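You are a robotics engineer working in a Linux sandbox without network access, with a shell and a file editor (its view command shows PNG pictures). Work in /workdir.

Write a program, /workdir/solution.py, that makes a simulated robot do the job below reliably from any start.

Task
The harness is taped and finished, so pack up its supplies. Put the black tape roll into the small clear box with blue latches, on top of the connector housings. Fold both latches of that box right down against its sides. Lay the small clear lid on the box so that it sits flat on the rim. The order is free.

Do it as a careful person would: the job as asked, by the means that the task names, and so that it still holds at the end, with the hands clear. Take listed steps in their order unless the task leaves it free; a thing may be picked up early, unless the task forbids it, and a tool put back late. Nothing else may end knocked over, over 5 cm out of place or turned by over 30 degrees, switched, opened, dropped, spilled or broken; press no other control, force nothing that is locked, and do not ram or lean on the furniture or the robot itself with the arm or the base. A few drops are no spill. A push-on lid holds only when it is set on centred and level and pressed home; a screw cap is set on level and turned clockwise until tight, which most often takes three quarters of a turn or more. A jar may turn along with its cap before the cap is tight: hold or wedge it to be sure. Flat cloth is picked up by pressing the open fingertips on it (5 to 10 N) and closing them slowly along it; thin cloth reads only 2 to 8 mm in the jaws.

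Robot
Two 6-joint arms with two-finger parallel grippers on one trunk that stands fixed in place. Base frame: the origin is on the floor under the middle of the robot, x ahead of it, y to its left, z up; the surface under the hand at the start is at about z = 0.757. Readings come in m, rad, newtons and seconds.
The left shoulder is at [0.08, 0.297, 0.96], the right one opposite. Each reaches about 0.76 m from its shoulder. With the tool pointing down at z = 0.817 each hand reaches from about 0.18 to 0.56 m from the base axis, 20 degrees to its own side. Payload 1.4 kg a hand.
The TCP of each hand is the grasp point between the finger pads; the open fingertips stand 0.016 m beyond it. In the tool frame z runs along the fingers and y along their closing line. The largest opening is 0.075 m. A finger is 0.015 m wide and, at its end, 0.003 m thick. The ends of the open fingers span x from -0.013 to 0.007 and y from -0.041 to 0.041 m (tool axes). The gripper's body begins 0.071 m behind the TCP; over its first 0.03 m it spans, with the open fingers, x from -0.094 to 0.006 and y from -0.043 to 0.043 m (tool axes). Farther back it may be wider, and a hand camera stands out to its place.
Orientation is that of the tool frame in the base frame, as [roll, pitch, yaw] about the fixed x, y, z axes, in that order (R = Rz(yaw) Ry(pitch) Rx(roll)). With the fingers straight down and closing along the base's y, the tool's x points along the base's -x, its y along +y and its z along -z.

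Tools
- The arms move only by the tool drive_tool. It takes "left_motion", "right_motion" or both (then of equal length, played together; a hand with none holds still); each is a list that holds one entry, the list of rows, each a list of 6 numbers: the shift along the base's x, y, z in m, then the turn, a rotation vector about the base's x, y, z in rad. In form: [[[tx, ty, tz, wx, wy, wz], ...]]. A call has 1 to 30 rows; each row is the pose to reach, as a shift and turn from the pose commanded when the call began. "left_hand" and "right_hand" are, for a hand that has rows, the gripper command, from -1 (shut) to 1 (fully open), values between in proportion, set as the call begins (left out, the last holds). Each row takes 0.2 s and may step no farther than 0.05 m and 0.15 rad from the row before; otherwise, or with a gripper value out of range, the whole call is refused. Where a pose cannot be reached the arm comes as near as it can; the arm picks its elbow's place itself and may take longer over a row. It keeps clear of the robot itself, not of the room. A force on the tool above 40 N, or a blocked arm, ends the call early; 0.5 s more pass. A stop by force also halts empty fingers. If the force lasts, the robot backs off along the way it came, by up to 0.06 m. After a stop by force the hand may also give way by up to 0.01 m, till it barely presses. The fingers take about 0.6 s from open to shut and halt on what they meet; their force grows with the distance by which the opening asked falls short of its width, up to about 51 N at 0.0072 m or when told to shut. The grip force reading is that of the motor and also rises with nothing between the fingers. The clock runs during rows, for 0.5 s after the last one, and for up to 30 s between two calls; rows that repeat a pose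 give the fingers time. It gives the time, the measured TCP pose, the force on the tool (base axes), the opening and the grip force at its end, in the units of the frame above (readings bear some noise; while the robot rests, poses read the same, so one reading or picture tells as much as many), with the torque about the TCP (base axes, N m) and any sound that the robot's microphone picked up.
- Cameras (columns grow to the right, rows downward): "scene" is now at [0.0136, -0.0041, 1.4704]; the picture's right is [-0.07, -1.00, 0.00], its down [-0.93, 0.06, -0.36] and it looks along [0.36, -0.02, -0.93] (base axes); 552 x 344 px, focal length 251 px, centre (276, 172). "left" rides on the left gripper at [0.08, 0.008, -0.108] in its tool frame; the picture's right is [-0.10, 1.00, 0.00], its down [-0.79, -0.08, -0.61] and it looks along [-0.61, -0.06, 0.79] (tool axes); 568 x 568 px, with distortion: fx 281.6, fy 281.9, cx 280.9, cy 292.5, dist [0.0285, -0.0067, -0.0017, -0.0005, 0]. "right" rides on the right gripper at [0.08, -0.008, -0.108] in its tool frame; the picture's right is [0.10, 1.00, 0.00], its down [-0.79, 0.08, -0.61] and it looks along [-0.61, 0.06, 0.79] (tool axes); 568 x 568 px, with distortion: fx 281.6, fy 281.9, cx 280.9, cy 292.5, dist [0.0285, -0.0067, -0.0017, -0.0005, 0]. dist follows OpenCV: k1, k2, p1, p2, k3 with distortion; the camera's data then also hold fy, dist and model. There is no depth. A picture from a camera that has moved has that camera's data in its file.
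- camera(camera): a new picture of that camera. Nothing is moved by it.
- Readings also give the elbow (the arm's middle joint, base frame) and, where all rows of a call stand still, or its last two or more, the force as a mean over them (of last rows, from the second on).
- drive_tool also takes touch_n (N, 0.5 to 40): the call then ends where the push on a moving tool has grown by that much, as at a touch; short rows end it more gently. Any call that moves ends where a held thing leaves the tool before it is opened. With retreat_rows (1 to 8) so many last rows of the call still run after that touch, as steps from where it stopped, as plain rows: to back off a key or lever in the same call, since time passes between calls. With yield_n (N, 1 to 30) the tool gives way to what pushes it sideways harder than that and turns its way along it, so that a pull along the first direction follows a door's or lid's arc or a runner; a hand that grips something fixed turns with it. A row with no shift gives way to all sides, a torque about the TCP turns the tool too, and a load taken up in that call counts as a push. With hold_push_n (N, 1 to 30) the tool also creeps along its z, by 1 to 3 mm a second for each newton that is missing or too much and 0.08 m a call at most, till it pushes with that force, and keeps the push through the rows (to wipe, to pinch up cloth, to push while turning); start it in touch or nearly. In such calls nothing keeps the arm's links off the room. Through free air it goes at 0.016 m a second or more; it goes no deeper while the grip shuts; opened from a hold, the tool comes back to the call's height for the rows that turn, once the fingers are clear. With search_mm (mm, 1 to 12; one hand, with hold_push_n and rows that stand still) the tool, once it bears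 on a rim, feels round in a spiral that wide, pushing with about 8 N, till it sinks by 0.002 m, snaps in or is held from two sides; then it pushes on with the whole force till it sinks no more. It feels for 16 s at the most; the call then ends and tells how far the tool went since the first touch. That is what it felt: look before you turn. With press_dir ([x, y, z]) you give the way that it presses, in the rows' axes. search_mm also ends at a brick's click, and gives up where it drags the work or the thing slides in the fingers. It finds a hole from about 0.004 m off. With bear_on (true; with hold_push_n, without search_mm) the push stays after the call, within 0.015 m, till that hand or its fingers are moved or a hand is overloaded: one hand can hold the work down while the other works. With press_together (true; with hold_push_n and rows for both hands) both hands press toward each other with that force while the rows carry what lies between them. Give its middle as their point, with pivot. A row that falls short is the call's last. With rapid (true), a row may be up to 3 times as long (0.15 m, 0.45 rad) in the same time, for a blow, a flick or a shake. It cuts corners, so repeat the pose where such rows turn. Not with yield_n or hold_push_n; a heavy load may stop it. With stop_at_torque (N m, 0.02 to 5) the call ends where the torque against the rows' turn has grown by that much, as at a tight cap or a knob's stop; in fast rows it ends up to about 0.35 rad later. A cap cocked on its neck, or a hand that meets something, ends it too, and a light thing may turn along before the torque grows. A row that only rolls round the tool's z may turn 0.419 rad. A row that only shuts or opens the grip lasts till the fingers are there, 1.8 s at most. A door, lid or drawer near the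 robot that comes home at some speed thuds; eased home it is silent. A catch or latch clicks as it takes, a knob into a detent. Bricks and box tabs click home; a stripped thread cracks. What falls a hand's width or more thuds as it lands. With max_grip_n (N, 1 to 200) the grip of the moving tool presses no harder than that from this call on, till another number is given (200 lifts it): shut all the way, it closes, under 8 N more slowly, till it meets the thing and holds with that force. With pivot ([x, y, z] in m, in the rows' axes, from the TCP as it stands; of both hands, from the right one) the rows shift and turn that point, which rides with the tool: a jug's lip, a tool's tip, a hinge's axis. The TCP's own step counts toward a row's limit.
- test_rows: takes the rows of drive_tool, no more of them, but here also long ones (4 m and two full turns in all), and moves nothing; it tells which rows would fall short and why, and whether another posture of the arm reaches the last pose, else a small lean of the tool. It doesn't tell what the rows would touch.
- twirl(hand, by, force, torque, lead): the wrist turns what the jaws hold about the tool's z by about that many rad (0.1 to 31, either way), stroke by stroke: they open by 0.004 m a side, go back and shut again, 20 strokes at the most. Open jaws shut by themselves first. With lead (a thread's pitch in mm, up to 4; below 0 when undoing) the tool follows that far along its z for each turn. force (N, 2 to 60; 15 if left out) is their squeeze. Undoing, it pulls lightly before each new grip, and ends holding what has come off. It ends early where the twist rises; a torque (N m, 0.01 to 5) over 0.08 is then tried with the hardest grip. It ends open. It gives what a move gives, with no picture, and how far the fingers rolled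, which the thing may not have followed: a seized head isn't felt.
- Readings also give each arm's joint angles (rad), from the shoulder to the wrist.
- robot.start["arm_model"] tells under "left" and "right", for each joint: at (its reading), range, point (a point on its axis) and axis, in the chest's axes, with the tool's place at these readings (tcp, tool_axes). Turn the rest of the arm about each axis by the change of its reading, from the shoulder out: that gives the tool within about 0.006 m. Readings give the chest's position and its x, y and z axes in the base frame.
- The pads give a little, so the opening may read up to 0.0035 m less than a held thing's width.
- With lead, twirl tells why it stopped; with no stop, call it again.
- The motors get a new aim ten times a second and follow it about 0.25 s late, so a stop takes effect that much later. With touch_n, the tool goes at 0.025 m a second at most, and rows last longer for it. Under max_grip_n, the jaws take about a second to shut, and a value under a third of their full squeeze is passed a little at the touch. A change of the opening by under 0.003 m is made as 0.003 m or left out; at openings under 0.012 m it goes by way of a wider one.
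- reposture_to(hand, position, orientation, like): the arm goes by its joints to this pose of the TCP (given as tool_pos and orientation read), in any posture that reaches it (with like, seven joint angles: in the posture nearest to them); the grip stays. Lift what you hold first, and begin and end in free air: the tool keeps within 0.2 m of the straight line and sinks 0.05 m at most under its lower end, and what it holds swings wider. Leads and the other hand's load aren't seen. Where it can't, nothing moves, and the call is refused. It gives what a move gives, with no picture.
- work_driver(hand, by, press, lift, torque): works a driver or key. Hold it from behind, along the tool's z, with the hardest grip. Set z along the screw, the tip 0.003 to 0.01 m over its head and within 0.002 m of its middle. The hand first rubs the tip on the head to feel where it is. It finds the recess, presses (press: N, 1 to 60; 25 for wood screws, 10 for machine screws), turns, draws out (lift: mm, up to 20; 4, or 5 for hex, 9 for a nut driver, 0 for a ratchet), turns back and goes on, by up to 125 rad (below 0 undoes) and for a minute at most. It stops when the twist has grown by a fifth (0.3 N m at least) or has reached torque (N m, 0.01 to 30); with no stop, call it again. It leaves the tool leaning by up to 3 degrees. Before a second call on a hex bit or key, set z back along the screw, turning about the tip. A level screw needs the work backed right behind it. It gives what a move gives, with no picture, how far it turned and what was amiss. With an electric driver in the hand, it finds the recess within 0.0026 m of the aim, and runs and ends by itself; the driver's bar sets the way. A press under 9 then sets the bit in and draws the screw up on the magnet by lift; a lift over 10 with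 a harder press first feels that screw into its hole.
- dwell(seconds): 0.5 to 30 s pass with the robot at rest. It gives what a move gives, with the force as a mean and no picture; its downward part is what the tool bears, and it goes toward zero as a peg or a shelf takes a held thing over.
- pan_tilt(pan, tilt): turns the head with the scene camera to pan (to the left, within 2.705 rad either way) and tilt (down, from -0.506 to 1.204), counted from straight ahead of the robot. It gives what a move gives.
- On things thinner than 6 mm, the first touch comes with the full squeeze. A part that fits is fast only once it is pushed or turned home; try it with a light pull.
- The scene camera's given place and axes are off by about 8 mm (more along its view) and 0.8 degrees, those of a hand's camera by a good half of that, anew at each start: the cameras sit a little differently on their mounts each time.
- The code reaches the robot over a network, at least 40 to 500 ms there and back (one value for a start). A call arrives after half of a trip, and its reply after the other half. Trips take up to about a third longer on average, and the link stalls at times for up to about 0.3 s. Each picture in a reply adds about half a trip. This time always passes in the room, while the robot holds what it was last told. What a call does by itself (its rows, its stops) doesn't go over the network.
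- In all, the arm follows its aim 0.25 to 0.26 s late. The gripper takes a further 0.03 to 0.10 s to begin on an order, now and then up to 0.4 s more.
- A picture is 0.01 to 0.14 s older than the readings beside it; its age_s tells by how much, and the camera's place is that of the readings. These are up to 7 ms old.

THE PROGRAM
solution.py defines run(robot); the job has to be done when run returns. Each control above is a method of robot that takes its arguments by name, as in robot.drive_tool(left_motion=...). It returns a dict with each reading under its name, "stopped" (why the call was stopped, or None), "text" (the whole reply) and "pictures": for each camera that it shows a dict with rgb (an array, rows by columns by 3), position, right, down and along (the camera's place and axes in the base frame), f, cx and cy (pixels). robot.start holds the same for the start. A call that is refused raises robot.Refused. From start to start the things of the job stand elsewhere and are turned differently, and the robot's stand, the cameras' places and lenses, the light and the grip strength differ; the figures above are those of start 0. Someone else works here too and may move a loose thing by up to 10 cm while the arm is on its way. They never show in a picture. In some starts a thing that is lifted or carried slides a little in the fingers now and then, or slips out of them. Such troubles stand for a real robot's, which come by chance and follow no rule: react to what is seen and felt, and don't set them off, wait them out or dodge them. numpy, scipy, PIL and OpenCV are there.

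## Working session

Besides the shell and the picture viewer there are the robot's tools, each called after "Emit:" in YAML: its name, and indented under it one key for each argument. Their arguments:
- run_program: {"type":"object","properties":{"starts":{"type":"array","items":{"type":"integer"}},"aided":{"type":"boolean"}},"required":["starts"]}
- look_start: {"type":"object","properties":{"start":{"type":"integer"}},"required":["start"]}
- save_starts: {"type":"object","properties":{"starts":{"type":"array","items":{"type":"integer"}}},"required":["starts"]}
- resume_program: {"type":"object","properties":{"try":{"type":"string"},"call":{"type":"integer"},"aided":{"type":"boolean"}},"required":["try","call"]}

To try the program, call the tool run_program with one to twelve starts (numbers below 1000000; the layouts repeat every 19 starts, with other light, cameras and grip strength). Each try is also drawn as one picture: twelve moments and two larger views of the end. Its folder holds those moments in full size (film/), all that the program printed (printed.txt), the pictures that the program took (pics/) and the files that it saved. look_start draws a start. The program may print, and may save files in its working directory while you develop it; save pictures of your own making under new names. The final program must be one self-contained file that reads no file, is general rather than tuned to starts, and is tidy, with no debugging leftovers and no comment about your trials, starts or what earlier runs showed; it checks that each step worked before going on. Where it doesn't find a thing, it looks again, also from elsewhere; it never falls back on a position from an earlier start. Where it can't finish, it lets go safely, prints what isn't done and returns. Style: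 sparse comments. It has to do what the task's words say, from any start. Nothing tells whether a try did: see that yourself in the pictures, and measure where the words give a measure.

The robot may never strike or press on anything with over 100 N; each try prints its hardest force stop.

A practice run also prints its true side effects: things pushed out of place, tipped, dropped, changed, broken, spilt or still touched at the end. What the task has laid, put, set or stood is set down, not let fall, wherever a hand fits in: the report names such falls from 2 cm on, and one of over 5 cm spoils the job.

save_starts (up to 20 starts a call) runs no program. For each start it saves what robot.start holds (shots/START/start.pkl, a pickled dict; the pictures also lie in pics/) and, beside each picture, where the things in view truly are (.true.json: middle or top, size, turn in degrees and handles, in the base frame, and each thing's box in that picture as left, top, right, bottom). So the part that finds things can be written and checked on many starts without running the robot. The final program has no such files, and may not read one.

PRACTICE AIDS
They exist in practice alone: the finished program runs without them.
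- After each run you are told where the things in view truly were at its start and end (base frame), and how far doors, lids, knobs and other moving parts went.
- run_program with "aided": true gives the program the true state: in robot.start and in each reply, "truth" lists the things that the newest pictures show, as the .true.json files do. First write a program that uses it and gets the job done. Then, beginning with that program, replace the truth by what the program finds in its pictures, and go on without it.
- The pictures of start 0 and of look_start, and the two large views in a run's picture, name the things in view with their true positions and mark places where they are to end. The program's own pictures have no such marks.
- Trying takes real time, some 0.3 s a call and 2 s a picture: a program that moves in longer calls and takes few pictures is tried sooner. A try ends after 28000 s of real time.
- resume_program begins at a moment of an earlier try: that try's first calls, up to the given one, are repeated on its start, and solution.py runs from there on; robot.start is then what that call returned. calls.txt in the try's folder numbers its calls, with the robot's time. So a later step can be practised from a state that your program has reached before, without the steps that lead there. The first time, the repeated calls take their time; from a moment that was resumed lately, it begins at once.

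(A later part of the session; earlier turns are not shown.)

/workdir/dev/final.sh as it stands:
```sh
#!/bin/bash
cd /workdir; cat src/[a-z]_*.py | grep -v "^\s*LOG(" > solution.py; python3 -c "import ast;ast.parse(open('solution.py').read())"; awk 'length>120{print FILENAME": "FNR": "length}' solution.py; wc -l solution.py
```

```bash
cd /workdir && grep -n -B4 -A2 "support" runs/085_*/log.txt | cut -c1-330; sed -n 200,260p src/i_plan.py
```

```text
runs/085_start430/log.txt-27-tape (array([11.,  4., 14.]), 0.198) (array([-0.,  2.,  7.]), -0.002) tape 200 22 z 10 yaw 19 tilt 0
runs/085_start430/log.txt-28-grasped  r tipz 12.6 tape 197 12 z 10 yaw 6 tilt 0 w 16.4 F [2. 1. 0.] | box [0.528, 0.043] -61.0 tilt 0
runs/085_start430/log.txt-29-chk err 2 3 0.5 folds 179 181 true 180 180 agree [0.9  0.88] box 528 43 -61
runs/085_start430/log.txt-30-lowered  r tipz 24.9 tape 4 -5 z 29 yaw 66 tilt 1 w 16.4 F [-1. -0.  2.] | box [0.528, 0.043] -61.0 tilt 0
runs/085_start430/log.txt:31:support 1.5 2.0; support 2.0 1.7; support 1.7 1.1; support 1.1 2.1; support 2.1 2.0; support 2.0 2.3; support 2.3 1.5; obs2 8 err -1 1 0.4 folds 178 182 true 180 180 agree [0.89 0.88] box 528 43 -61
runs/085_start430/log.txt-32-  tape [-1.  1.  9.] 0.13 lid [ -0.   1. -10.] 0.6 0.51 0.93 | true tape -1 -6 z 23 yaw 71 tilt 0  lid 104 -285 z 10 yaw 77 tilt 0
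runs/085_start430/log.txt-33-SNAPSHOT obs2 after 281 calls
            cost += latch_cost(arms, Box(box.centre, box.yaw + turn, box.scale, box.folded), others, side)
            best = min(best, (cost, turn), key=lambda option: option[0])
    return best[1]


# ---------------------------------------------------------------- poses for the tape and the lid

def tape_taking_ways(arm, tape, blocks):
    """Ways to take the roll across its width or, where there is no room for that, by its wall."""
    wall, found = tape.scale * (TAPE_RADIUS + CORE_RADIUS) / 2 - 0.002, []
    for cost, offset, depth, width in ((0, 0, 0.013, WIDEST), (1.5, wall, 0.01, 0.042), (1.5, -wall, 0.01, 0.042)):
        drafts = []
        for yaw, lean in itertools.product(np.arange(32) * np.pi / 16, LEANS):
            out = level(yaw - np.pi / 2)
            tip = tape.top + offset * out - depth * Z + depth / 2 * np.tan(lean - 0.35) * level(yaw)
            grasp = pinch(tip, out, 0, 1, lean)
            drafts.append((cost + 0.5 * (lean - 0.15) ** 2, [shifted(grasp, 0.03 * Z), grasp]))
        found += ways(arm, drafts, width, blocks)
    return ranked(found)


def tape_putting_ways(arm, tape, grasp, width, box, others):
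    drafts = []
    for k, reach in (0, 0), (0, 0.009), (1, 0.018), (2, 0.009), (3, 0.018):
        goal = box.centre + reach * level(box.yaw + k * np.pi / 2) + (HOUSINGS + TAPE_HEIGHT * tape.scale) * Z
        for turn in np.arange(-12, 12) * np.pi / 12:
            pose = turned(shifted(grasp, goal - tape.top), goal, turn * Z)
            drafts.append((0.05 * abs(turn) + 0.4 * (reach > 0), [shifted(pose, BOX_HEIGHT * Z), pose]))
    return ways(arm, drafts, width, box.blocks()[:-1] + others)


def lid_taking_ways(arm, lid, blocks):
    """Ways to pinch the raised edge of the lid."""
    drafts, up = [], lid.axes[:, 2]
    for k, flip, lean, shift in itertools.product(range(4), (1, -1), LEANS, (-0.02, 0, 0.02)):
        out = level(k * np.pi / 2)
        tip = (LID_HALF[k % 2] - LID_RIB / 2) * out + shift * np.cross(Z, out) + LID_HEIGHT / 2 * Z
        p, R = pinch(tip, out, 0, flip, lean)
        grasp = lid.centre + lid.axes @ p, lid.axes @ R
        drafts.append((0.4 * (k % 2) + 25 * abs(shift) + 0.5 * (lean - 0.15) ** 2, [shifted(grasp, 0.03 * up), grasp]))
    return ways(arm, drafts, 0.026, blocks, [lid.obstacle()])


def lid_putting_ways(arm, lid, grasp, width, box, others):
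    drafts = []
    for yaw in (box.yaw, box.yaw + np.pi):
        pose = turned(shifted(grasp, box.rim() - lid.centre), box.rim(), rotvec(rot(yaw * Z) @ lid.axes.T))
        drafts.append((0.1 * apart(grasp, pose)[1], [shifted(pose, 0.02 * Z), pose]))
    return ways(arm, drafts, width, others, box.blocks())


def best_taking(takings, putting):
    """The way of taking a thing that goes best with a way of putting it down, or None."""
    least, best = np.inf, None
    for way in ranked(takings)[:150]:
        if way.cost > least:
            break
        cost = way.cost + min((put.cost for put in putting(way)), default=np.inf)
        if cost < least:
            least, best = cost, way
    return best
```

```bash
cd /workdir && bash dev/final.sh && python3 dev/unused.py; cp solution.py dev/final_v4.py; rm -rf dev/src_v12; cp -r src dev/src_v12; diff dev/final_v3.py solution.py; grep -n "LOG\|truth\|open(" solution.py | grep -v "arm.open\|def open"; df -h /workdir | tail -1
```

```text
2042 solution.py
unused def run
unused attrs set()
undefined set()
1158c1158
<         self.width = reply[self.name + "_width"]
---
>         self.width, self.support = reply[self.name + "_width"], reply[self.name + "_force"][2]
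1180c1180
<         aims = list(aims)
---
>         aims, other = list(aims), self.rig.other(self)
1184c1184
<             p, R = self.aim
---
>             (p, R), support = self.aim, other.support
1189a1190,1191
>             if other.astray() and other.support < min(support - 6, 4):
>                 other.aim = other.read  # the robot has dropped the other hand's push
1283,1288c1285,1290
<         """Take back a push. The robot may have dropped it already, which shows in the hand's following its aim."""
<         q, aimed, place = self.q, self.aimed_joints(), self.read[0]
<         strain = place - self.aim[0]
<         if np.linalg.norm(strain) > 0.035:
<             self.glide(aimed + (q - aimed) * 0.028 / np.linalg.norm(strain), pace=0.25)
<             if (self.read[0] - place) @ unit(strain) > 0.013:
---
>         """Take back a push by stages. If the robot has dropped it already, the hand follows its aim."""
>         q, strain = self.q, self.read[0] - self.aim[0]
>         for stages in range(int(np.linalg.norm(strain) / 0.035) + 1, 1, -1):
>             place = self.read[0]
>             self.glide(q + (self.aimed_joints() - q) * (1 - 1 / stages), pace=0.25)
>             if (self.read[0] - place) @ unit(strain) > 0.008:
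1289a1292
>                 break
1411c1414
< TILTED, SWEPT, FOLDED = 0.75, 1.95, 2.75  # folds from which a latch counts as past each stage
---
> TILTED, SWEPT, FOLDED, RIGHT_DOWN = 0.75, 1.95, 2.75, 3.01  # folds from which a latch counts as past each stage
1608c1611,1612
<         self.surveyed, self.lost, self.flat, self.false_alarms = [], True, np.zeros(2, bool), 0
---
>         self.surveyed, self.lost, self.false_alarms = [], True, 0
>         self.flat, self.squeezes = np.zeros(2, bool), np.zeros(2, int)
1685c1689,1690
<         old, box = self.box, find_box(views, self.table, self.box, bare=not (self.packed or self.carried))
---
>         bare = not (self.packed or self.carried)
>         old, box = self.box, find_box(views, self.table, self.box, bare)
1692c1697
<         self.flat &= box.folded > FOLDED
---
>         self.flat &= box.folded > np.where(bare & (self.squeezes < 3), RIGHT_DOWN, FOLDED)
1863d1867
<         arm.open(0.04)
1865,1867c1869,1873
<         arm.slide(above_lip, step=0.01)
<         arm.settle(above_lip, 0.0015)
<         arm.shut(100)
---
>         for _ in range(2):  # a latch that still stands out wedges the hand upward the first time
>             arm.open(0.04)
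>             arm.slide(above_lip, step=0.01)
>             arm.settle(above_lip, 0.0015)
>             arm.shut(100)
1870a1877
>         self.squeezes[side] += 1
/dev/vda        252G   22G   60G  27% /
```

Emit:
run_program:
  starts: [507,508,509,510,511,512,513]

```text
start 507: the program ran to its end; ended at 873 s after 454 calls; force stops 0; side effects: none; picture: runs/086_start507/film.png
truly, at the start (base frame, m): left latch of the small parts box middle [0.524, 0.163, 0.823], turned to 180.0 degrees (shut 0.0, open 180.0); right latch of the small parts box middle [0.476, 0.047, 0.823], turned to 180.0 degrees (shut 0.0, open 180.0); insulating tape middle [0.705, -0.119, 0.769], turned -23.0 degrees; small parts box middle [0.5, 0.105, 0.787], turned -113.0 degrees; small box lid middle [0.46, -0.168, 0.769], turned -164.0 degrees; small box rim top [0.5, 0.105, 0.814], turned -113.0 degrees; connector housing middle [0.446, 0.095, 0.768], turned 175.0 degrees; connector housing middle [0.474, 0.083, 0.768], turned -14.0 degrees; connector housing middle [0.458, 0.123, 0.768], turned 154.0 degrees; connector housing middle [0.502, 0.071, 0.768], turned -4.0 degrees; connector housing middle [0.486, 0.111, 0.768], turned -94.0 degrees; connector housing middle [0.53, 0.059, 0.768], turned -136.0 degrees; connector housing middle [0.514, 0.099, 0.768], turned -113.0 degrees; connector housing middle [0.47, 0.151, 0.768], turned -112.0 degrees; connector housing middle [0.498, 0.139, 0.768], turned 136.0 degrees; connector housing middle [0.542, 0.087, 0.768], turned -44.0 degrees
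truly, at the end (base frame, m): left latch of the small parts box middle [0.522, 0.168, 0.793], turned to -0.0 degrees (shut 0.0, open 180.0); right latch of the small parts box middle [0.467, 0.05, 0.793], turned to -0.0 degrees (shut 0.0, open 180.0); insulating tape middle [0.491, 0.102, 0.782], turned 35.0 degrees; small parts box middle [0.495, 0.109, 0.787], turned -115.0 degrees; small box lid middle [0.493, 0.111, 0.824], turned -115.0 degrees; small box rim top [0.495, 0.109, 0.814], turned -115.0 degrees
truly, parts that move: left latch of the small parts box turns from 0 (shut) to 180 (open) degrees: 180 at the start, -0 to 180 on the way, -0 at the end; right latch of the small parts box turns from 0 (shut) to 180 (open) degrees: 180 at the start, -0 to 180 on the way, -0 at the end; tester power switch turns from -22 (shut) to 22 (open) degrees: -22 at the start, -22 to -22 on the way, -22 at the end; test button slides from 0 (shut) to 4 (open) mm: -0 at the start, -0 to -0 on the way, -0 at the end
Setback: there is no clear way for the left arm.
Setback: a thing slipped from the right hand.
Setback: a thing slipped from the right hand.

start 508: the program ran to its end; ended at 863 s after 447 calls; force stops 0; side effects: none; picture: runs/086_start508/film.png
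truly, at the start (base frame, m): left latch of the small parts box middle [0.621, 0.1, 0.828], turned to 180.0 degrees (shut 0.0, open 180.0); right latch of the small parts box middle [0.536, 0.007, 0.828], turned to 180.0 degrees (shut 0.0, open 180.0); insulating tape middle [0.673, -0.061, 0.776], turned 31.0 degrees; small parts box middle [0.578, 0.054, 0.792], turned -132.0 degrees; small box lid middle [0.369, -0.139, 0.775], turned 168.0 degrees; small box rim top [0.578, 0.054, 0.82], turned -132.0 degrees; connector housing middle [0.524, 0.062, 0.774], turned 156.0 degrees; connector housing middle [0.545, 0.084, 0.774], turned 135.0 degrees; connector housing middle [0.565, 0.107, 0.774], turned -131.0 degrees; connector housing middle [0.547, 0.041, 0.774], turned -34.0 degrees; connector housing middle [0.567, 0.064, 0.774], turned -113.0 degrees; connector housing middle [0.588, 0.086, 0.774], turned 116.0 degrees; connector housing middle [0.569, 0.021, 0.774], turned -23.0 degrees; connector housing middle [0.59, 0.043, 0.774], turned -132.0 degrees; 6-way harness connector middle [0.604, 0.193, 0.77], turned -133.0 degrees; small black harness plug middle [0.584, 0.277, 0.768], turned 133.0 degrees
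truly, at the end (base frame, m): left latch of the small parts box middle [0.625, 0.093, 0.799], turned to -0.0 degrees (shut 0.0, open 180.0); right latch of the small parts box middle [0.53, 0.004, 0.799], turned to -0.0 degrees (shut 0.0, open 180.0); insulating tape middle [0.576, 0.047, 0.788], turned 31.0 degrees; small parts box middle [0.577, 0.049, 0.792], turned -137.0 degrees; small box lid middle [0.576, 0.047, 0.83], turned -137.0 degrees; small box rim top [0.577, 0.049, 0.82], turned -137.0 degrees
truly, parts that move: left latch of the small parts box turns from 0 (shut) to 180 (open) degrees: 180 at the start, -0 to 180 on the way, -0 at the end; right latch of the small parts box turns from 0 (shut) to 180 (open) degrees: 180 at the start, -0 to 180 on the way, -0 at the end; tester power switch turns from -22 (shut) to 22 (open) degrees: -22 at the start, -22 to -22 on the way, -22 at the end; test button slides from 0 (shut) to 4 (open) mm: -0 at the start, -0 to -0 on the way, -0 at the end
Setback: a pose is out of the left arm's reach.
Setback: the box is not as it was expected.

start 509: the program ran to its end; ended at 670 s after 323 calls; force stops 0; side effects: none; picture: runs/086_start509/film.png
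truly, at the start (base frame, m): left latch of the small parts box middle [0.569, 0.083, 0.831], turned to 180.0 degrees (shut 0.0, open 180.0); right latch of the small parts box middle [0.468, 0.008, 0.831], turned to 180.0 degrees (shut 0.0, open 180.0); insulating tape middle [0.623, -0.057, 0.777], turned 24.0 degrees; small parts box middle [0.519, 0.046, 0.795], turned -143.0 degrees; small box lid middle [0.371, -0.065, 0.777], turned 131.0 degrees; small box rim top [0.519, 0.046, 0.822], turned -143.0 degrees; connector housing middle [0.467, 0.064, 0.776], turned 145.0 degrees; connector housing middle [0.491, 0.082, 0.776], turned 124.0 degrees; connector housing middle [0.485, 0.04, 0.776], turned -45.0 degrees; connector housing middle [0.516, 0.101, 0.776], turned -142.0 degrees; connector housing middle [0.51, 0.058, 0.776], turned -124.0 degrees; grey lead terminal farther from the olive bench middle [0.543, -0.195, 0.769], turned 159.0 degrees; connector housing middle [0.504, 0.015, 0.776], turned -34.0 degrees; connector housing middle [0.522, -0.009, 0.776], turned -166.0 degrees; connector housing middle [0.534, 0.076, 0.776], turned 105.0 degrees; connector housing middle [0.528, 0.033, 0.776], turned -144.0 degrees
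truly, at the end (base frame, m): left latch of the small parts box middle [0.568, 0.081, 0.802], turned to -0.0 degrees (shut 0.0, open 180.0); right latch of the small parts box middle [0.463, 0.006, 0.802], turned to -0.0 degrees (shut 0.0, open 180.0); insulating tape middle [0.517, 0.045, 0.79], turned 22.0 degrees; small parts box middle [0.516, 0.044, 0.795], turned -144.0 degrees; small box lid middle [0.516, 0.041, 0.832], turned -144.0 degrees; small box rim top [0.516, 0.044, 0.822], turned -144.0 degrees
truly, parts that move: left latch of the small parts box turns from 0 (shut) to 180 (open) degrees: 180 at the start, -0 to 180 on the way, -0 at the end; right latch of the small parts box turns from 0 (shut) to 180 (open) degrees: 180 at the start, -0 to 180 on the way, -0 at the end; tester power switch turns from -22 (shut) to 22 (open) degrees: -22 at the start, -22 to -22 on the way, -22 at the end; test button slides from 0 (shut) to 4 (open) mm: -0 at the start, -0 to -0 on the way, -0 at the end

start 510: the program ran to its end; ended at 554 s after 303 calls; force stops 0; side effects: none; picture: runs/086_start510/film.png
truly, at the start (base frame, m): left latch of the small parts box middle [0.499, 0.181, 0.832], turned to 180.0 degrees (shut 0.0, open 180.0); right latch of the small parts box middle [0.486, 0.055, 0.832], turned to 180.0 degrees (shut 0.0, open 180.0); insulating tape middle [0.518, -0.238, 0.778], turned 71.0 degrees; small parts box middle [0.492, 0.118, 0.796], turned -96.0 degrees; small box lid middle [0.381, -0.135, 0.778], turned 80.0 degrees; small box rim top [0.492, 0.118, 0.823], turned -96.0 degrees; connector housing middle [0.45, 0.153, 0.777], turned -95.0 degrees; connector housing middle [0.447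, 0.123, 0.777], turned 171.0 degrees; connector housing middle [0.48, 0.15, 0.777], turned 153.0 degrees; connector housing middle [0.444, 0.092, 0.777], turned -168.0 degrees; connector housing middle [0.477, 0.119, 0.777], turned -77.0 degrees; connector housing middle [0.51, 0.147, 0.777], turned 62.0 degrees; connector housing middle [0.474, 0.089, 0.777], turned 3.0 degrees; connector housing middle [0.507, 0.116, 0.777], turned -96.0 degrees; connector housing middle [0.504, 0.086, 0.777], turned 13.0 degrees; connector housing middle [0.541, 0.144, 0.777], turned 18.0 degrees
truly, at the end (base frame, m): left latch of the small parts box middle [0.503, 0.185, 0.803], turned to -0.0 degrees (shut 0.0, open 180.0); right latch of the small parts box middle [0.49, 0.055, 0.803], turned to -0.0 degrees (shut 0.0, open 180.0); insulating tape middle [0.496, 0.116, 0.792], turned 69.0 degrees; small parts box middle [0.497, 0.12, 0.796], turned -96.0 degrees; small box lid middle [0.496, 0.118, 0.833], turned 84.0 degrees; small box rim top [0.497, 0.12, 0.823], turned -96.0 degrees
truly, parts that move: left latch of the small parts box turns from 0 (shut) to 180 (open) degrees: 180 at the start, -0 to 180 on the way, -0 at the end; right latch of the small parts box turns from 0 (shut) to 180 (open) degrees: 180 at the start, -0 to 180 on the way, -0 at the end; test button slides from 0 (shut) to 4 (open) mm: -0 at the start, -0 to -0 on the way, -0 at the end; tester power switch turns from -22 (shut) to 22 (open) degrees: -22 at the start, -22 to -22 on the way, -22 at the end

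start 511: the program ran to its end; ended at 872 s after 439 calls; force stops 0; side effects: none; picture: runs/086_start511/film.png
truly, at the start (base frame, m): left latch of the small parts box middle [0.527, 0.065, 0.824], turned to 180.0 degrees (shut 0.0, open 180.0); right latch of the small parts box middle [0.426, -0.01, 0.824], turned to 180.0 degrees (shut 0.0, open 180.0); insulating tape middle [0.424, -0.313, 0.77], turned -138.0 degrees; small parts box middle [0.477, 0.028, 0.788], turned -144.0 degrees; small box lid middle [0.339, -0.19, 0.77], turned -37.0 degrees; small box rim top [0.477, 0.028, 0.815], turned -144.0 degrees; connector housing middle [0.425, 0.046, 0.769], turned 145.0 degrees; connector housing middle [0.45, 0.064, 0.769], turned 123.0 degrees; connector housing middle [0.474, 0.082, 0.769], turned -143.0 degrees; connector housing middle [0.443, 0.022, 0.769], turned -45.0 degrees; connector housing middle [0.468, 0.04, 0.769], turned -124.0 degrees; connector housing middle [0.461, -0.003, 0.769], turned -35.0 degrees; connector housing middle [0.479, -0.027, 0.769], turned -167.0 degrees; connector housing middle [0.492, 0.058, 0.769], turned 105.0 degrees; connector housing middle [0.486, 0.015, 0.769], turned -144.0 degrees; connector housing middle [0.51, 0.033, 0.769], turned 15.0 degrees
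truly, at the end (base frame, m): left latch of the small parts box middle [0.527, 0.072, 0.795], turned to -0.0 degrees (shut 0.0, open 180.0); right latch of the small parts box middle [0.422, -0.005, 0.795], turned to -0.0 degrees (shut 0.0, open 180.0); insulating tape middle [0.473, 0.033, 0.783], turned -138.0 degrees; small parts box middle [0.474, 0.034, 0.788], turned -144.0 degrees; small box lid middle [0.471, 0.033, 0.825], turned 36.0 degrees; small box rim top [0.474, 0.034, 0.815], turned -144.0 degrees; small plug housing middle [0.577, -0.566, 0.777], turned 108.0 degrees; small plug housing middle [0.575, -0.577, 0.777], turned 159.0 degrees; grey lead terminal farther from the olive bench middle [0.511, -0.284, 0.762], turned 162.0 degrees
truly, parts that move: left latch of the small parts box turns from 0 (shut) to 180 (open) degrees: 180 at the start, -0 to 180 on the way, -0 at the end; right latch of the small parts box turns from 0 (shut) to 180 (open) degrees: 180 at the start, -0 to 180 on the way, -0 at the end; tester power switch turns from -22 (shut) to 22 (open) degrees: -22 at the start, -22 to -22 on the way, -22 at the end; test button slides from 0 (shut) to 4 (open) mm: -0 at the start, -0 to -0 on the way, -0 at the end
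Setback: the box is not as it was expected.
Setback: the lid is not where it was seen.

start 512: the program ran to its end; ended at 573 s after 320 calls; force stops 0; side effects: none; picture: runs/086_start512/film.png
truly, at the start (base frame, m): left latch of the small parts box middle [0.54, -0.047, 0.819], turned to 180.0 degrees (shut 0.0, open 180.0); right latch of the small parts box middle [0.487, -0.162, 0.819], turned to 180.0 degrees (shut 0.0, open 180.0); insulating tape middle [0.475, -0.31, 0.765], turned 72.0 degrees; small parts box middle [0.514, -0.105, 0.783], turned -115.0 degrees; small box lid middle [0.317, -0.24, 0.765], turned 16.0 degrees; small box rim top [0.514, -0.105, 0.81], turned -115.0 degrees; connector housing middle [0.459, -0.113, 0.764], turned 174.0 degrees; connector housing middle [0.487, -0.126, 0.764], turned -16.0 degrees; connector housing middle [0.472, -0.086, 0.764], turned 152.0 degrees; connector housing middle [0.515, -0.139, 0.764], turned -6.0 degrees; grey lead terminal farther from the olive bench middle [0.545, -0.284, 0.757], turned 160.0 degrees; connector housing middle [0.5, -0.098, 0.764], turned -96.0 degrees; connector housing middle [0.543, -0.151, 0.764], turned -138.0 degrees; connector housing middle [0.527, -0.111, 0.764], turned -115.0 degrees; connector housing middle [0.485, -0.058, 0.764], turned -114.0 degrees; connector housing middle [0.512, -0.071, 0.764], turned 134.0 degrees
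truly, at the end (base frame, m): left latch of the small parts box middle [0.547, -0.046, 0.79], turned to -0.0 degrees (shut 0.0, open 180.0); right latch of the small parts box middle [0.489, -0.162, 0.79], turned to -0.0 degrees (shut 0.0, open 180.0); insulating tape middle [0.517, -0.104, 0.779], turned 72.0 degrees; small parts box middle [0.518, -0.104, 0.783], turned -117.0 degrees; small box lid middle [0.519, -0.104, 0.82], turned 63.0 degrees; small box rim top [0.518, -0.104, 0.81], turned -117.0 degrees
truly, parts that move: left latch of the small parts box turns from 0 (shut) to 180 (open) degrees: 180 at the start, -0 to 180 on the way, -0 at the end; right latch of the small parts box turns from 0 (shut) to 180 (open) degrees: 180 at the start, -0 to 180 on the way, -0 at the end; tester power switch turns from -22 (shut) to 22 (open) degrees: -22 at the start, -22 to -22 on the way, -22 at the end; test button slides from 0 (shut) to 4 (open) mm: -0 at the start, -0 to -0 on the way, -0 at the end

start 513: the program ran to its end; ended at 761 s after 409 calls; force stops 0; side effects: none; picture: runs/086_start513/film.png
truly, at the start (base frame, m): left latch of the small parts box middle [0.498, 0.196, 0.821], turned to 180.0 degrees (shut 0.0, open 180.0); right latch of the small parts box middle [0.424, 0.094, 0.821], turned to 180.0 degrees (shut 0.0, open 180.0); insulating tape middle [0.48, -0.212, 0.766], turned 19.0 degrees; small parts box middle [0.461, 0.145, 0.785], turned -126.0 degrees; small box lid middle [0.388, -0.03, 0.767], turned 120.0 degrees; small box rim top [0.461, 0.145, 0.812], turned -126.0 degrees; connector housing middle [0.406, 0.147, 0.766], turned 162.0 degrees; connector housing middle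 [0.424, 0.172, 0.766], turned 141.0 degrees; connector housing middle [0.441, 0.197, 0.766], turned -125.0 degrees; connector housing middle [0.448, 0.154, 0.766], turned -107.0 degrees; connector housing middle [0.43, 0.13, 0.766], turned -27.0 degrees; connector housing middle [0.466, 0.179, 0.766], turned 123.0 degrees; connector housing middle [0.473, 0.136, 0.766], turned -126.0 degrees; connector housing middle [0.455, 0.112, 0.766], turned -17.0 degrees; connector housing middle [0.491, 0.161, 0.766], turned 32.0 degrees; small black harness plug middle [0.504, 0.304, 0.76], turned 137.0 degrees
truly, at the end (base frame, m): left latch of the small parts box middle [0.497, 0.197, 0.792], turned to -0.0 degrees (shut 0.0, open 180.0); right latch of the small parts box middle [0.42, 0.092, 0.792], turned to -0.0 degrees (shut 0.0, open 180.0); insulating tape middle [0.457, 0.144, 0.78], turned -1.0 degrees; small parts box middle [0.458, 0.145, 0.785], turned -126.0 degrees; small box lid middle [0.456, 0.149, 0.822], turned 54.0 degrees; small box rim top [0.458, 0.145, 0.812], turned -126.0 degrees; small black harness plug middle [0.504, 0.304, 0.76], turned 137.0 degrees
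truly, parts that move: left latch of the small parts box turns from 0 (shut) to 180 (open) degrees: 180 at the start, -0 to 180 on the way, -0 at the end; right latch of the small parts box turns from 0 (shut) to 180 (open) degrees: 180 at the start, -0 to 180 on the way, -0 at the end; tester power switch turns from -22 (shut) to 22 (open) degrees: -22 at the start, -22 to -22 on the way, -22 at the end; test button slides from 0 (shut) to 4 (open) mm: -0 at the start, -0 to -0 on the way, -0 at the end
Setback: a thing slipped from the right hand.
```

View /workdir/runs/086_start507/film.png

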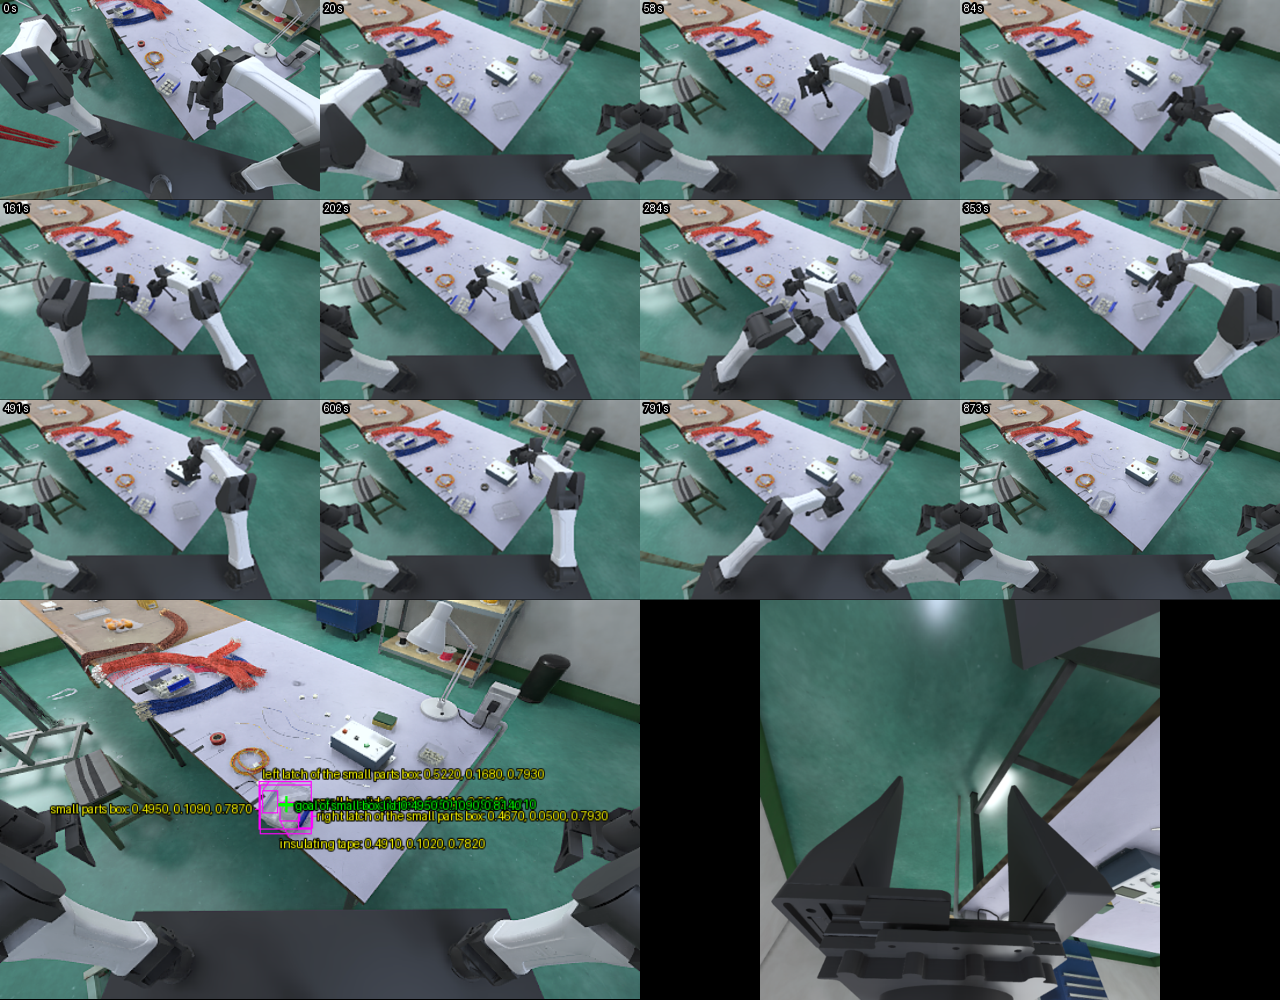

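```bash
cd /workdir; for r in 507 513; do ls runs/086_start$r/pics | grep png | sed 's/.png//; s/right/r/; s/left/l/' | tail -n +32 | tr '\n' ' '; echo; echo; done; cat dev/mont.py
```

```text
083_r 095_l 107_l 109_l 123_l 135_l 149_l 154_r 166_l 178_l 196_l 198_l 201_l 204_l 209_r 213_r 215_r 217_r 222_l 229_r 249_r 258_l 275_l 284_l 286_l 289_l 291_l 296_r 298_r 300_r 303_r 308_r 334_l 336_l 339_l 341_l 347_r 349_r 353_r 355_r 360_r 378_l 380_l 384_l 386_l 390_r 393_r 395_r 399_r 403_r 413_r 426_l 428_l 430_l 433_l 438_r 440_r 443_r 445_r 450_l 461_l 482_l 485_l 489_l 491_l 495_r 497_r 500_r 502_r 

087_r 097_l 108_l 110_l 121_l 133_l 156_l 160_l 167_l 170_l 175_r 185_r 188_r 206_r 216_l 235_l 244_l 246_l 250_l 252_l 259_r 261_r 264_r 267_r 270_l 280_l 288_l 290_l 294_l 296_l 299_r 301_r 305_r 307_r 312_r 332_l 334_l 338_l 340_l 346_r 348_r 351_r 354_r 357_r 370_r 383_l 385_l 388_l 391_l 395_r 397_r 399_r 402_r 407_l 418_l 434_l 436_l 439_l 441_l 446_r 448_r 451_r 453_r 

import sys,cv2,numpy as np
def mont(files,out,cols,scale=1.0,crop=None,label=True):
    ims=[]
    for f in files:
        im=cv2.imread(f) if isinstance(f,str) else f
        if crop: im=im[crop[1]:crop[3],crop[0]:crop[2]]
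        im=cv2.resize(im,None,fx=scale,fy=scale,interpolation=cv2.INTER_CUBIC if scale>1 else cv2.INTER_AREA)
        if label and isinstance(f,str): cv2.putText(im,f[-32:],(3,12),0,0.4,(0,255,255),1)
        ims.append(im)
    h=max(i.shape[0] for i in ims);w=max(i.shape[1] for i in ims)
    rows=(len(ims)+cols-1)//cols
    M=np.zeros((rows*h,cols*w,3),np.uint8)
    for k,i in enumerate(ims): M[k//cols*h:k//cols*h+i.shape[0],k%cols*w:k%cols*w+i.shape[1]]=i
    cv2.imwrite(out,M)
if __name__=='__main__':
    mont(sys.argv[4:],sys.argv[1],int(sys.argv[2]),float(sys.argv[3]))
```

```bash
cd /workdir && a=runs/086_start507/pics; b=runs/086_start513/pics; python3 dev/mont.py dev/a.png 3 0.7 $a/308_right.png $a/360_right.png $a/403_right.png $a/413_right.png $b/312_right.png $b/357_right.png
```

```text
(no output)
```

View /workdir/dev/a.png

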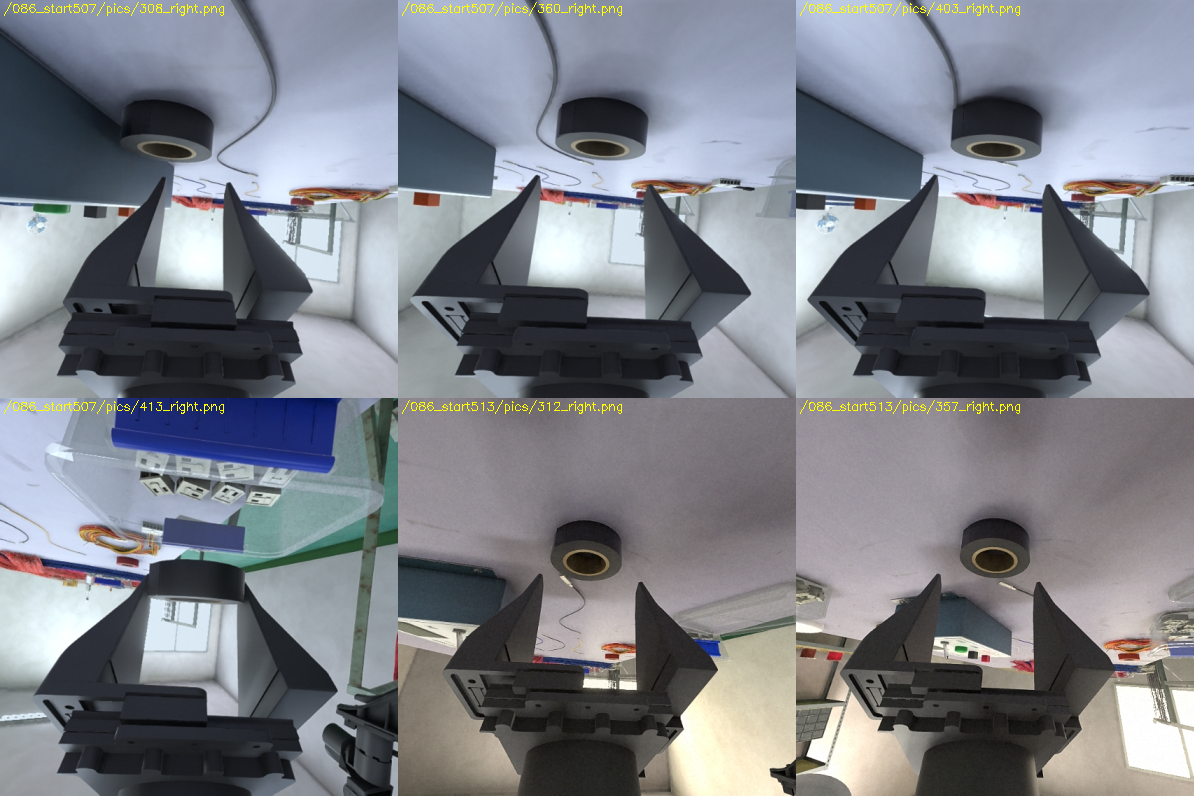

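```bash
cd /workdir && cmp solution.py dev/final_v4.py && echo same
```

```text
same
```

Emit:
run_program:
  starts: [514,515,516,517,518,519]

```text
start 514: the program ran to its end; ended at 782 s after 396 calls; force stops 0; side effects: none; picture: runs/087_start514/film.png
truly, at the start (base frame, m): left latch of the small parts box middle [0.555, 0.182, 0.825], turned to 180.0 degrees (shut 0.0, open 180.0); right latch of the small parts box middle [0.436, 0.222, 0.825], turned to 180.0 degrees (shut 0.0, open 180.0); insulating tape middle [0.665, -0.026, 0.77], turned 11.0 degrees; small parts box middle [0.495, 0.202, 0.789], turned 161.0 degrees; small box lid middle [0.339, 0.052, 0.771], turned 57.0 degrees; small box rim top [0.495, 0.202, 0.816], turned 161.0 degrees; connector housing middle [0.452, 0.169, 0.77], turned 138.0 degrees; grey lead terminal farther from the olive bench middle [0.57, -0.094, 0.763], turned 170.0 degrees; connector housing middle [0.49, 0.188, 0.77], turned 161.0 degrees; connector housing middle [0.481, 0.159, 0.77], turned -130.0 degrees; connector housing middle [0.5, 0.217, 0.77], turned -180.0 degrees; connector housing middle [0.51, 0.246, 0.77], turned 68.0 degrees; small plug housing middle [0.674, -0.37, 0.773], turned 143.0 degrees; small plug housing middle [0.676, -0.374, 0.768], turned -135.0 degrees; small plug housing middle [0.683, -0.348, 0.769], turned 49.0 degrees; small plug housing middle [0.686, -0.355, 0.773], turned 46.0 degrees
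truly, at the end (base frame, m): left latch of the small parts box middle [0.558, 0.184, 0.796], turned to -0.0 degrees (shut 0.0, open 180.0); right latch of the small parts box middle [0.435, 0.227, 0.796], turned to -0.0 degrees (shut 0.0, open 180.0); insulating tape middle [0.488, 0.186, 0.784], turned 53.0 degrees; small parts box middle [0.496, 0.206, 0.789], turned 161.0 degrees; small box lid middle [0.493, 0.204, 0.826], turned -19.0 degrees; small box rim top [0.496, 0.206, 0.816], turned 161.0 degrees; connector housing middle [0.483, 0.26, 0.77], turned 89.0 degrees; connector housing middle [0.472, 0.229, 0.77], turned -100.0 degrees; connector housing middle [0.464, 0.2, 0.77], turned -90.0 degrees; connector housing middle [0.512, 0.248, 0.77], turned 66.0 degrees
truly, parts that move: left latch of the small parts box turns from 0 (shut) to 180 (open) degrees: 180 at the start, -0 to 180 on the way, -0 at the end; right latch of the small parts box turns from 0 (shut) to 180 (open) degrees: 180 at the start, -0 to 180 on the way, -0 at the end; tester power switch turns from -22 (shut) to 22 (open) degrees: -22 at the start, -22 to -22 on the way, -22 at the end; test button slides from 0 (shut) to 4 (open) mm: -0 at the start, -0 to -0 on the way, -0 at the end
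Setback: the box is not as it was expected.

start 515: the program ran to its end; ended at 742 s after 390 calls; force stops 0; side effects: none; picture: runs/087_start515/film.png
truly, at the start (base frame, m): left latch of the small parts box middle [0.535, 0.155, 0.82], turned to 180.0 degrees (shut 0.0, open 180.0); right latch of the small parts box middle [0.455, 0.057, 0.82], turned to 180.0 degrees (shut 0.0, open 180.0); insulating tape middle [0.474, -0.172, 0.765], turned 116.0 degrees; small parts box middle [0.495, 0.106, 0.784], turned -129.0 degrees; small box lid middle [0.326, -0.115, 0.767], turned 142.0 degrees; small box rim top [0.495, 0.106, 0.811], turned -129.0 degrees; grey lead terminal farther from the olive bench middle [0.551, -0.209, 0.758], turned 164.0 degrees; connector housing middle [0.488, 0.073, 0.765], turned -20.0 degrees; connector housing middle [0.464, 0.092, 0.765], turned -31.0 degrees; connector housing middle [0.511, 0.053, 0.765], turned -153.0 degrees; connector housing middle [0.441, 0.112, 0.765], turned 159.0 degrees; connector housing middle [0.507, 0.096, 0.765], turned -130.0 degrees; connector housing middle [0.484, 0.116, 0.765], turned -110.0 degrees; connector housing middle [0.531, 0.077, 0.765], turned -61.0 degrees; connector housing middle [0.46, 0.135, 0.765], turned 137.0 degrees; connector housing middle [0.527, 0.12, 0.765], turned 29.0 degrees
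truly, at the end (base frame, m): left latch of the small parts box middle [0.539, 0.155, 0.791], turned to -0.0 degrees (shut 0.0, open 180.0); right latch of the small parts box middle [0.455, 0.055, 0.791], turned to -0.0 degrees (shut 0.0, open 180.0); insulating tape middle [0.497, 0.104, 0.779], turned 115.0 degrees; small parts box middle [0.497, 0.105, 0.784], turned -130.0 degrees; small box lid middle [0.496, 0.105, 0.822], turned -130.0 degrees; small box rim top [0.497, 0.105, 0.811], turned -130.0 degrees
truly, parts that move: left latch of the small parts box turns from 0 (shut) to 180 (open) degrees: 180 at the start, -0 to 180 on the way, -0 at the end; right latch of the small parts box turns from 0 (shut) to 180 (open) degrees: 180 at the start, -0 to 180 on the way, -0 at the end; test button slides from 0 (shut) to 4 (open) mm: -0 at the start, -0 to -0 on the way, -0 at the end; tester power switch turns from -22 (shut) to 22 (open) degrees: -22 at the start, -22 to -22 on the way, -22 at the end
Setback: the box is not as it was expected.

start 516: the program ran to its end; ended at 798 s after 403 calls; force stops 0; side effects: none; picture: runs/087_start516/film.png
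truly, at the start (base frame, m): left latch of the small parts box middle [0.605, 0.087, 0.833], turned to 180.0 degrees (shut 0.0, open 180.0); right latch of the small parts box middle [0.485, 0.124, 0.833], turned to 180.0 degrees (shut 0.0, open 180.0); insulating tape middle [0.638, -0.168, 0.778], turned -126.0 degrees; small parts box middle [0.545, 0.105, 0.796], turned 163.0 degrees; small box lid middle [0.357, -0.04, 0.779], turned 84.0 degrees; small box rim top [0.545, 0.105, 0.824], turned 163.0 degrees; connector housing middle [0.502, 0.071, 0.778], turned 140.0 degrees; connector housing middle [0.511, 0.1, 0.778], turned -88.0 degrees; connector housing middle [0.52, 0.129, 0.778], turned -99.0 degrees; connector housing middle [0.529, 0.158, 0.778], turned 91.0 degrees; connector housing middle [0.531, 0.062, 0.778], turned -128.0 degrees; connector housing middle [0.54, 0.091, 0.778], turned 162.0 degrees; connector housing middle [0.55, 0.12, 0.778], turned -178.0 degrees; connector housing middle [0.559, 0.149, 0.778], turned 70.0 degrees; connector housing middle [0.561, 0.052, 0.778], turned -83.0 degrees; connector housing middle [0.57, 0.082, 0.778], turned -39.0 degrees
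truly, at the end (base frame, m): left latch of the small parts box middle [0.609, 0.09, 0.803], turned to -0.0 degrees (shut 0.0, open 180.0); right latch of the small parts box middle [0.485, 0.128, 0.803], turned to -0.0 degrees (shut 0.0, open 180.0); insulating tape middle [0.551, 0.107, 0.792], turned -65.0 degrees; small parts box middle [0.547, 0.109, 0.796], turned 163.0 degrees; small box lid middle [0.545, 0.107, 0.834], turned 163.0 degrees; small box rim top [0.547, 0.109, 0.824], turned 163.0 degrees
truly, parts that move: left latch of the small parts box turns from 0 (shut) to 180 (open) degrees: 180 at the start, -0 to 180 on the way, -0 at the end; right latch of the small parts box turns from 0 (shut) to 180 (open) degrees: 180 at the start, -0 to 180 on the way, -0 at the end; tester power switch turns from -22 (shut) to 22 (open) degrees: -22 at the start, -22 to -22 on the way, -22 at the end; test button slides from 0 (shut) to 4 (open) mm: -0 at the start, -0 to -0 on the way, -0 at the end

start 517: the program ran to its end; ended at 695 s after 363 calls; force stops 0; side effects: none; picture: runs/087_start517/film.png
truly, at the start (base frame, m): left latch of the small parts box middle [0.481, 0.146, 0.829], turned to 180.0 degrees (shut 0.0, open 180.0); right latch of the small parts box middle [0.533, 0.031, 0.829], turned to 180.0 degrees (shut 0.0, open 180.0); insulating tape middle [0.54, -0.1, 0.775], turned -14.0 degrees; small parts box middle [0.507, 0.088, 0.793], turned -65.0 degrees; small box lid middle [0.396, -0.247, 0.775], turned 168.0 degrees; small box rim top [0.507, 0.088, 0.82], turned -65.0 degrees; connector housing middle [0.478, 0.042, 0.774], turned -137.0 degrees; connector housing middle [0.465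, 0.069, 0.774], turned -159.0 degrees; connector housing middle [0.452, 0.097, 0.774], turned -65.0 degrees; connector housing middle [0.506, 0.054, 0.774], turned 33.0 degrees; connector housing middle [0.493, 0.082, 0.774], turned -46.0 degrees; connector housing middle [0.48, 0.11, 0.774], turned -177.0 degrees; connector housing middle [0.533, 0.067, 0.774], turned 44.0 degrees; connector housing middle [0.521, 0.095, 0.774], turned -66.0 degrees; connector housing middle [0.508, 0.122, 0.774], turned 93.0 degrees; connector housing middle [0.561, 0.08, 0.774], turned -89.0 degrees
truly, at the end (base frame, m): left latch of the small parts box middle [0.476, 0.144, 0.8], turned to -0.0 degrees (shut 0.0, open 180.0); right latch of the small parts box middle [0.533, 0.027, 0.8], turned to -0.0 degrees (shut 0.0, open 180.0); insulating tape middle [0.5, 0.088, 0.788], turned -42.0 degrees; small parts box middle [0.504, 0.085, 0.793], turned -64.0 degrees; small box lid middle [0.504, 0.087, 0.83], turned 117.0 degrees; small box rim top [0.504, 0.085, 0.82], turned -64.0 degrees
truly, parts that move: left latch of the small parts box turns from 0 (shut) to 180 (open) degrees: 180 at the start, -0 to 180 on the way, -0 at the end; right latch of the small parts box turns from 0 (shut) to 180 (open) degrees: 180 at the start, -0 to 180 on the way, -0 at the end; test button slides from 0 (shut) to 4 (open) mm: -0 at the start, -0 to -0 on the way, -0 at the end; tester power switch turns from -22 (shut) to 22 (open) degrees: -22 at the start, -22 to -22 on the way, -22 at the end
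Setback: the box is not as it was expected.

start 518: the program ran to its end; ended at 614 s after 309 calls; force stops 0; side effects: none; picture: runs/087_start518/film.png
truly, at the start (base frame, m): left latch of the small parts box middle [0.561, 0.076, 0.83], turned to 180.0 degrees (shut 0.0, open 180.0); right latch of the small parts box middle [0.495, -0.031, 0.83], turned to 180.0 degrees (shut 0.0, open 180.0); insulating tape middle [0.586, -0.164, 0.775], turned 111.0 degrees; small parts box middle [0.528, 0.022, 0.794], turned -122.0 degrees; small box lid middle [0.415, -0.149, 0.777], turned 133.0 degrees; small box rim top [0.528, 0.022, 0.821], turned -122.0 degrees; connector housing middle [0.473, 0.021, 0.775], turned 166.0 degrees; connector housing middle [0.489, 0.046, 0.775], turned 145.0 degrees; grey lead terminal farther from the olive bench middle [0.519, -0.213, 0.768], turned 166.0 degrees; connector housing middle [0.499, 0.004, 0.775], turned -23.0 degrees; connector housing middle [0.505, 0.072, 0.775], turned -121.0 degrees; connector housing middle [0.525, -0.012, 0.775], turned -13.0 degrees; connector housing middle [0.515, 0.03, 0.775], turned -103.0 degrees; connector housing middle [0.551, -0.028, 0.775], turned -145.0 degrees; connector housing middle [0.531, 0.056, 0.775], turned 127.0 degrees; connector housing middle [0.541, 0.014, 0.775], turned -122.0 degrees
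truly, at the end (base frame, m): left latch of the small parts box middle [0.565, 0.08, 0.801], turned to -0.0 degrees (shut 0.0, open 180.0); right latch of the small parts box middle [0.491, -0.027, 0.801], turned to -0.0 degrees (shut 0.0, open 180.0); insulating tape middle [0.523, 0.025, 0.789], turned 141.0 degrees; small parts box middle [0.528, 0.027, 0.794], turned -125.0 degrees; small box lid middle [0.526, 0.027, 0.832], turned -125.0 degrees; small box rim top [0.528, 0.027, 0.821], turned -125.0 degrees
truly, parts that move: left latch of the small parts box turns from 0 (shut) to 180 (open) degrees: 180 at the start, -0 to 180 on the way, -0 at the end; right latch of the small parts box turns from 0 (shut) to 180 (open) degrees: 180 at the start, -0 to 180 on the way, -0 at the end; test button slides from 0 (shut) to 4 (open) mm: -0 at the start, -0 to -0 on the way, -0 at the end; tester power switch turns from -22 (shut) to 22 (open) degrees: -22 at the start, -22 to -22 on the way, -22 at the end

start 519: the program ran to its end; ended at 762 s after 401 calls; force stops 0; side effects: none; picture: runs/087_start519/film.png
truly, at the start (base frame, m): left latch of the small parts box middle [0.558, -0.036, 0.814], turned to 180.0 degrees (shut 0.0, open 180.0); right latch of the small parts box middle [0.459, -0.114, 0.814], turned to 180.0 degrees (shut 0.0, open 180.0); insulating tape middle [0.43, -0.342, 0.759], turned 21.0 degrees; small parts box middle [0.508, -0.075, 0.778], turned -142.0 degrees; small box lid middle [0.354, -0.142, 0.76], turned -49.0 degrees; small box rim top [0.508, -0.075, 0.805], turned -142.0 degrees; grey lead terminal farther from the olive bench middle [0.496, -0.312, 0.752], turned 159.0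 degrees; connector housing middle [0.456, -0.058, 0.759], turned 146.0 degrees; connector housing middle [0.48, -0.039, 0.759], turned 125.0 degrees; connector housing middle [0.494, -0.106, 0.759], turned -33.0 degrees; connector housing middle [0.513, -0.13, 0.759], turned -165.0 degrees; connector housing middle [0.504, -0.02, 0.759], turned -141.0 degrees; connector housing middle [0.499, -0.063, 0.759], turned -123.0 degrees; tester power switch middle [0.598, -0.373, 0.827], turned to -22.0 degrees (shut -22.0, open 22.0); connector housing middle [0.518, -0.087, 0.759], turned -142.0 degrees; connector housing middle [0.523, -0.044, 0.759], turned 107.0 degrees
truly, at the end (base frame, m): left latch of the small parts box middle [0.566, -0.035, 0.784], turned to -0.0 degrees (shut 0.0, open 180.0); right latch of the small parts box middle [0.464, -0.116, 0.784], turned to -0.0 degrees (shut 0.0, open 180.0); insulating tape middle [0.516, -0.077, 0.773], turned 22.0 degrees; small parts box middle [0.515, -0.076, 0.778], turned -142.0 degrees; small box lid middle [0.515, -0.076, 0.815], turned 38.0 degrees; small box rim top [0.515, -0.076, 0.805], turned -142.0 degrees; small plug housing middle [0.546, -0.597, 0.767], turned 105.0 degrees; small plug housing middle [0.544, -0.608, 0.767], turned 156.0 degrees; grey lead terminal farther from the olive bench middle [0.496, -0.312, 0.752], turned 159.0 degrees; small plug housing middle [0.554, -0.616, 0.772], turned -174.0 degrees; small plug housing middle [0.559, -0.594, 0.768], turned 163.0 degrees; small plug housing middle [0.556, -0.584, 0.758], turned 38.0 degrees; small plug housing middle [0.57, -0.582, 0.772], turned 171.0 degrees; small plug housing middle [0.567, -0.606, 0.772], turned -146.0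 degrees; small plug housing middle [0.564, -0.63, 0.772], turned 1.0 degrees
truly, parts that move: left latch of the small parts box turns from 0 (shut) to 180 (open) degrees: 180 at the start, -0 to 180 on the way, -0 at the end; right latch of the small parts box turns from 0 (shut) to 180 (open) degrees: 180 at the start, -0 to 180 on the way, -0 at the end; tester power switch turns from -22 (shut) to 22 (open) degrees: -22 at the start, -22 to -22 on the way, -22 at the end; test button slides from 0 (shut) to 4 (open) mm: -0 at the start, -0 to -0 on the way, -0 at the end
Setback: the box is not as it was expected.
Setback: the box is not as it was expected.
```

```bash
cd /workdir && cmp solution.py dev/final_v4.py && echo same
```

```text
same
```

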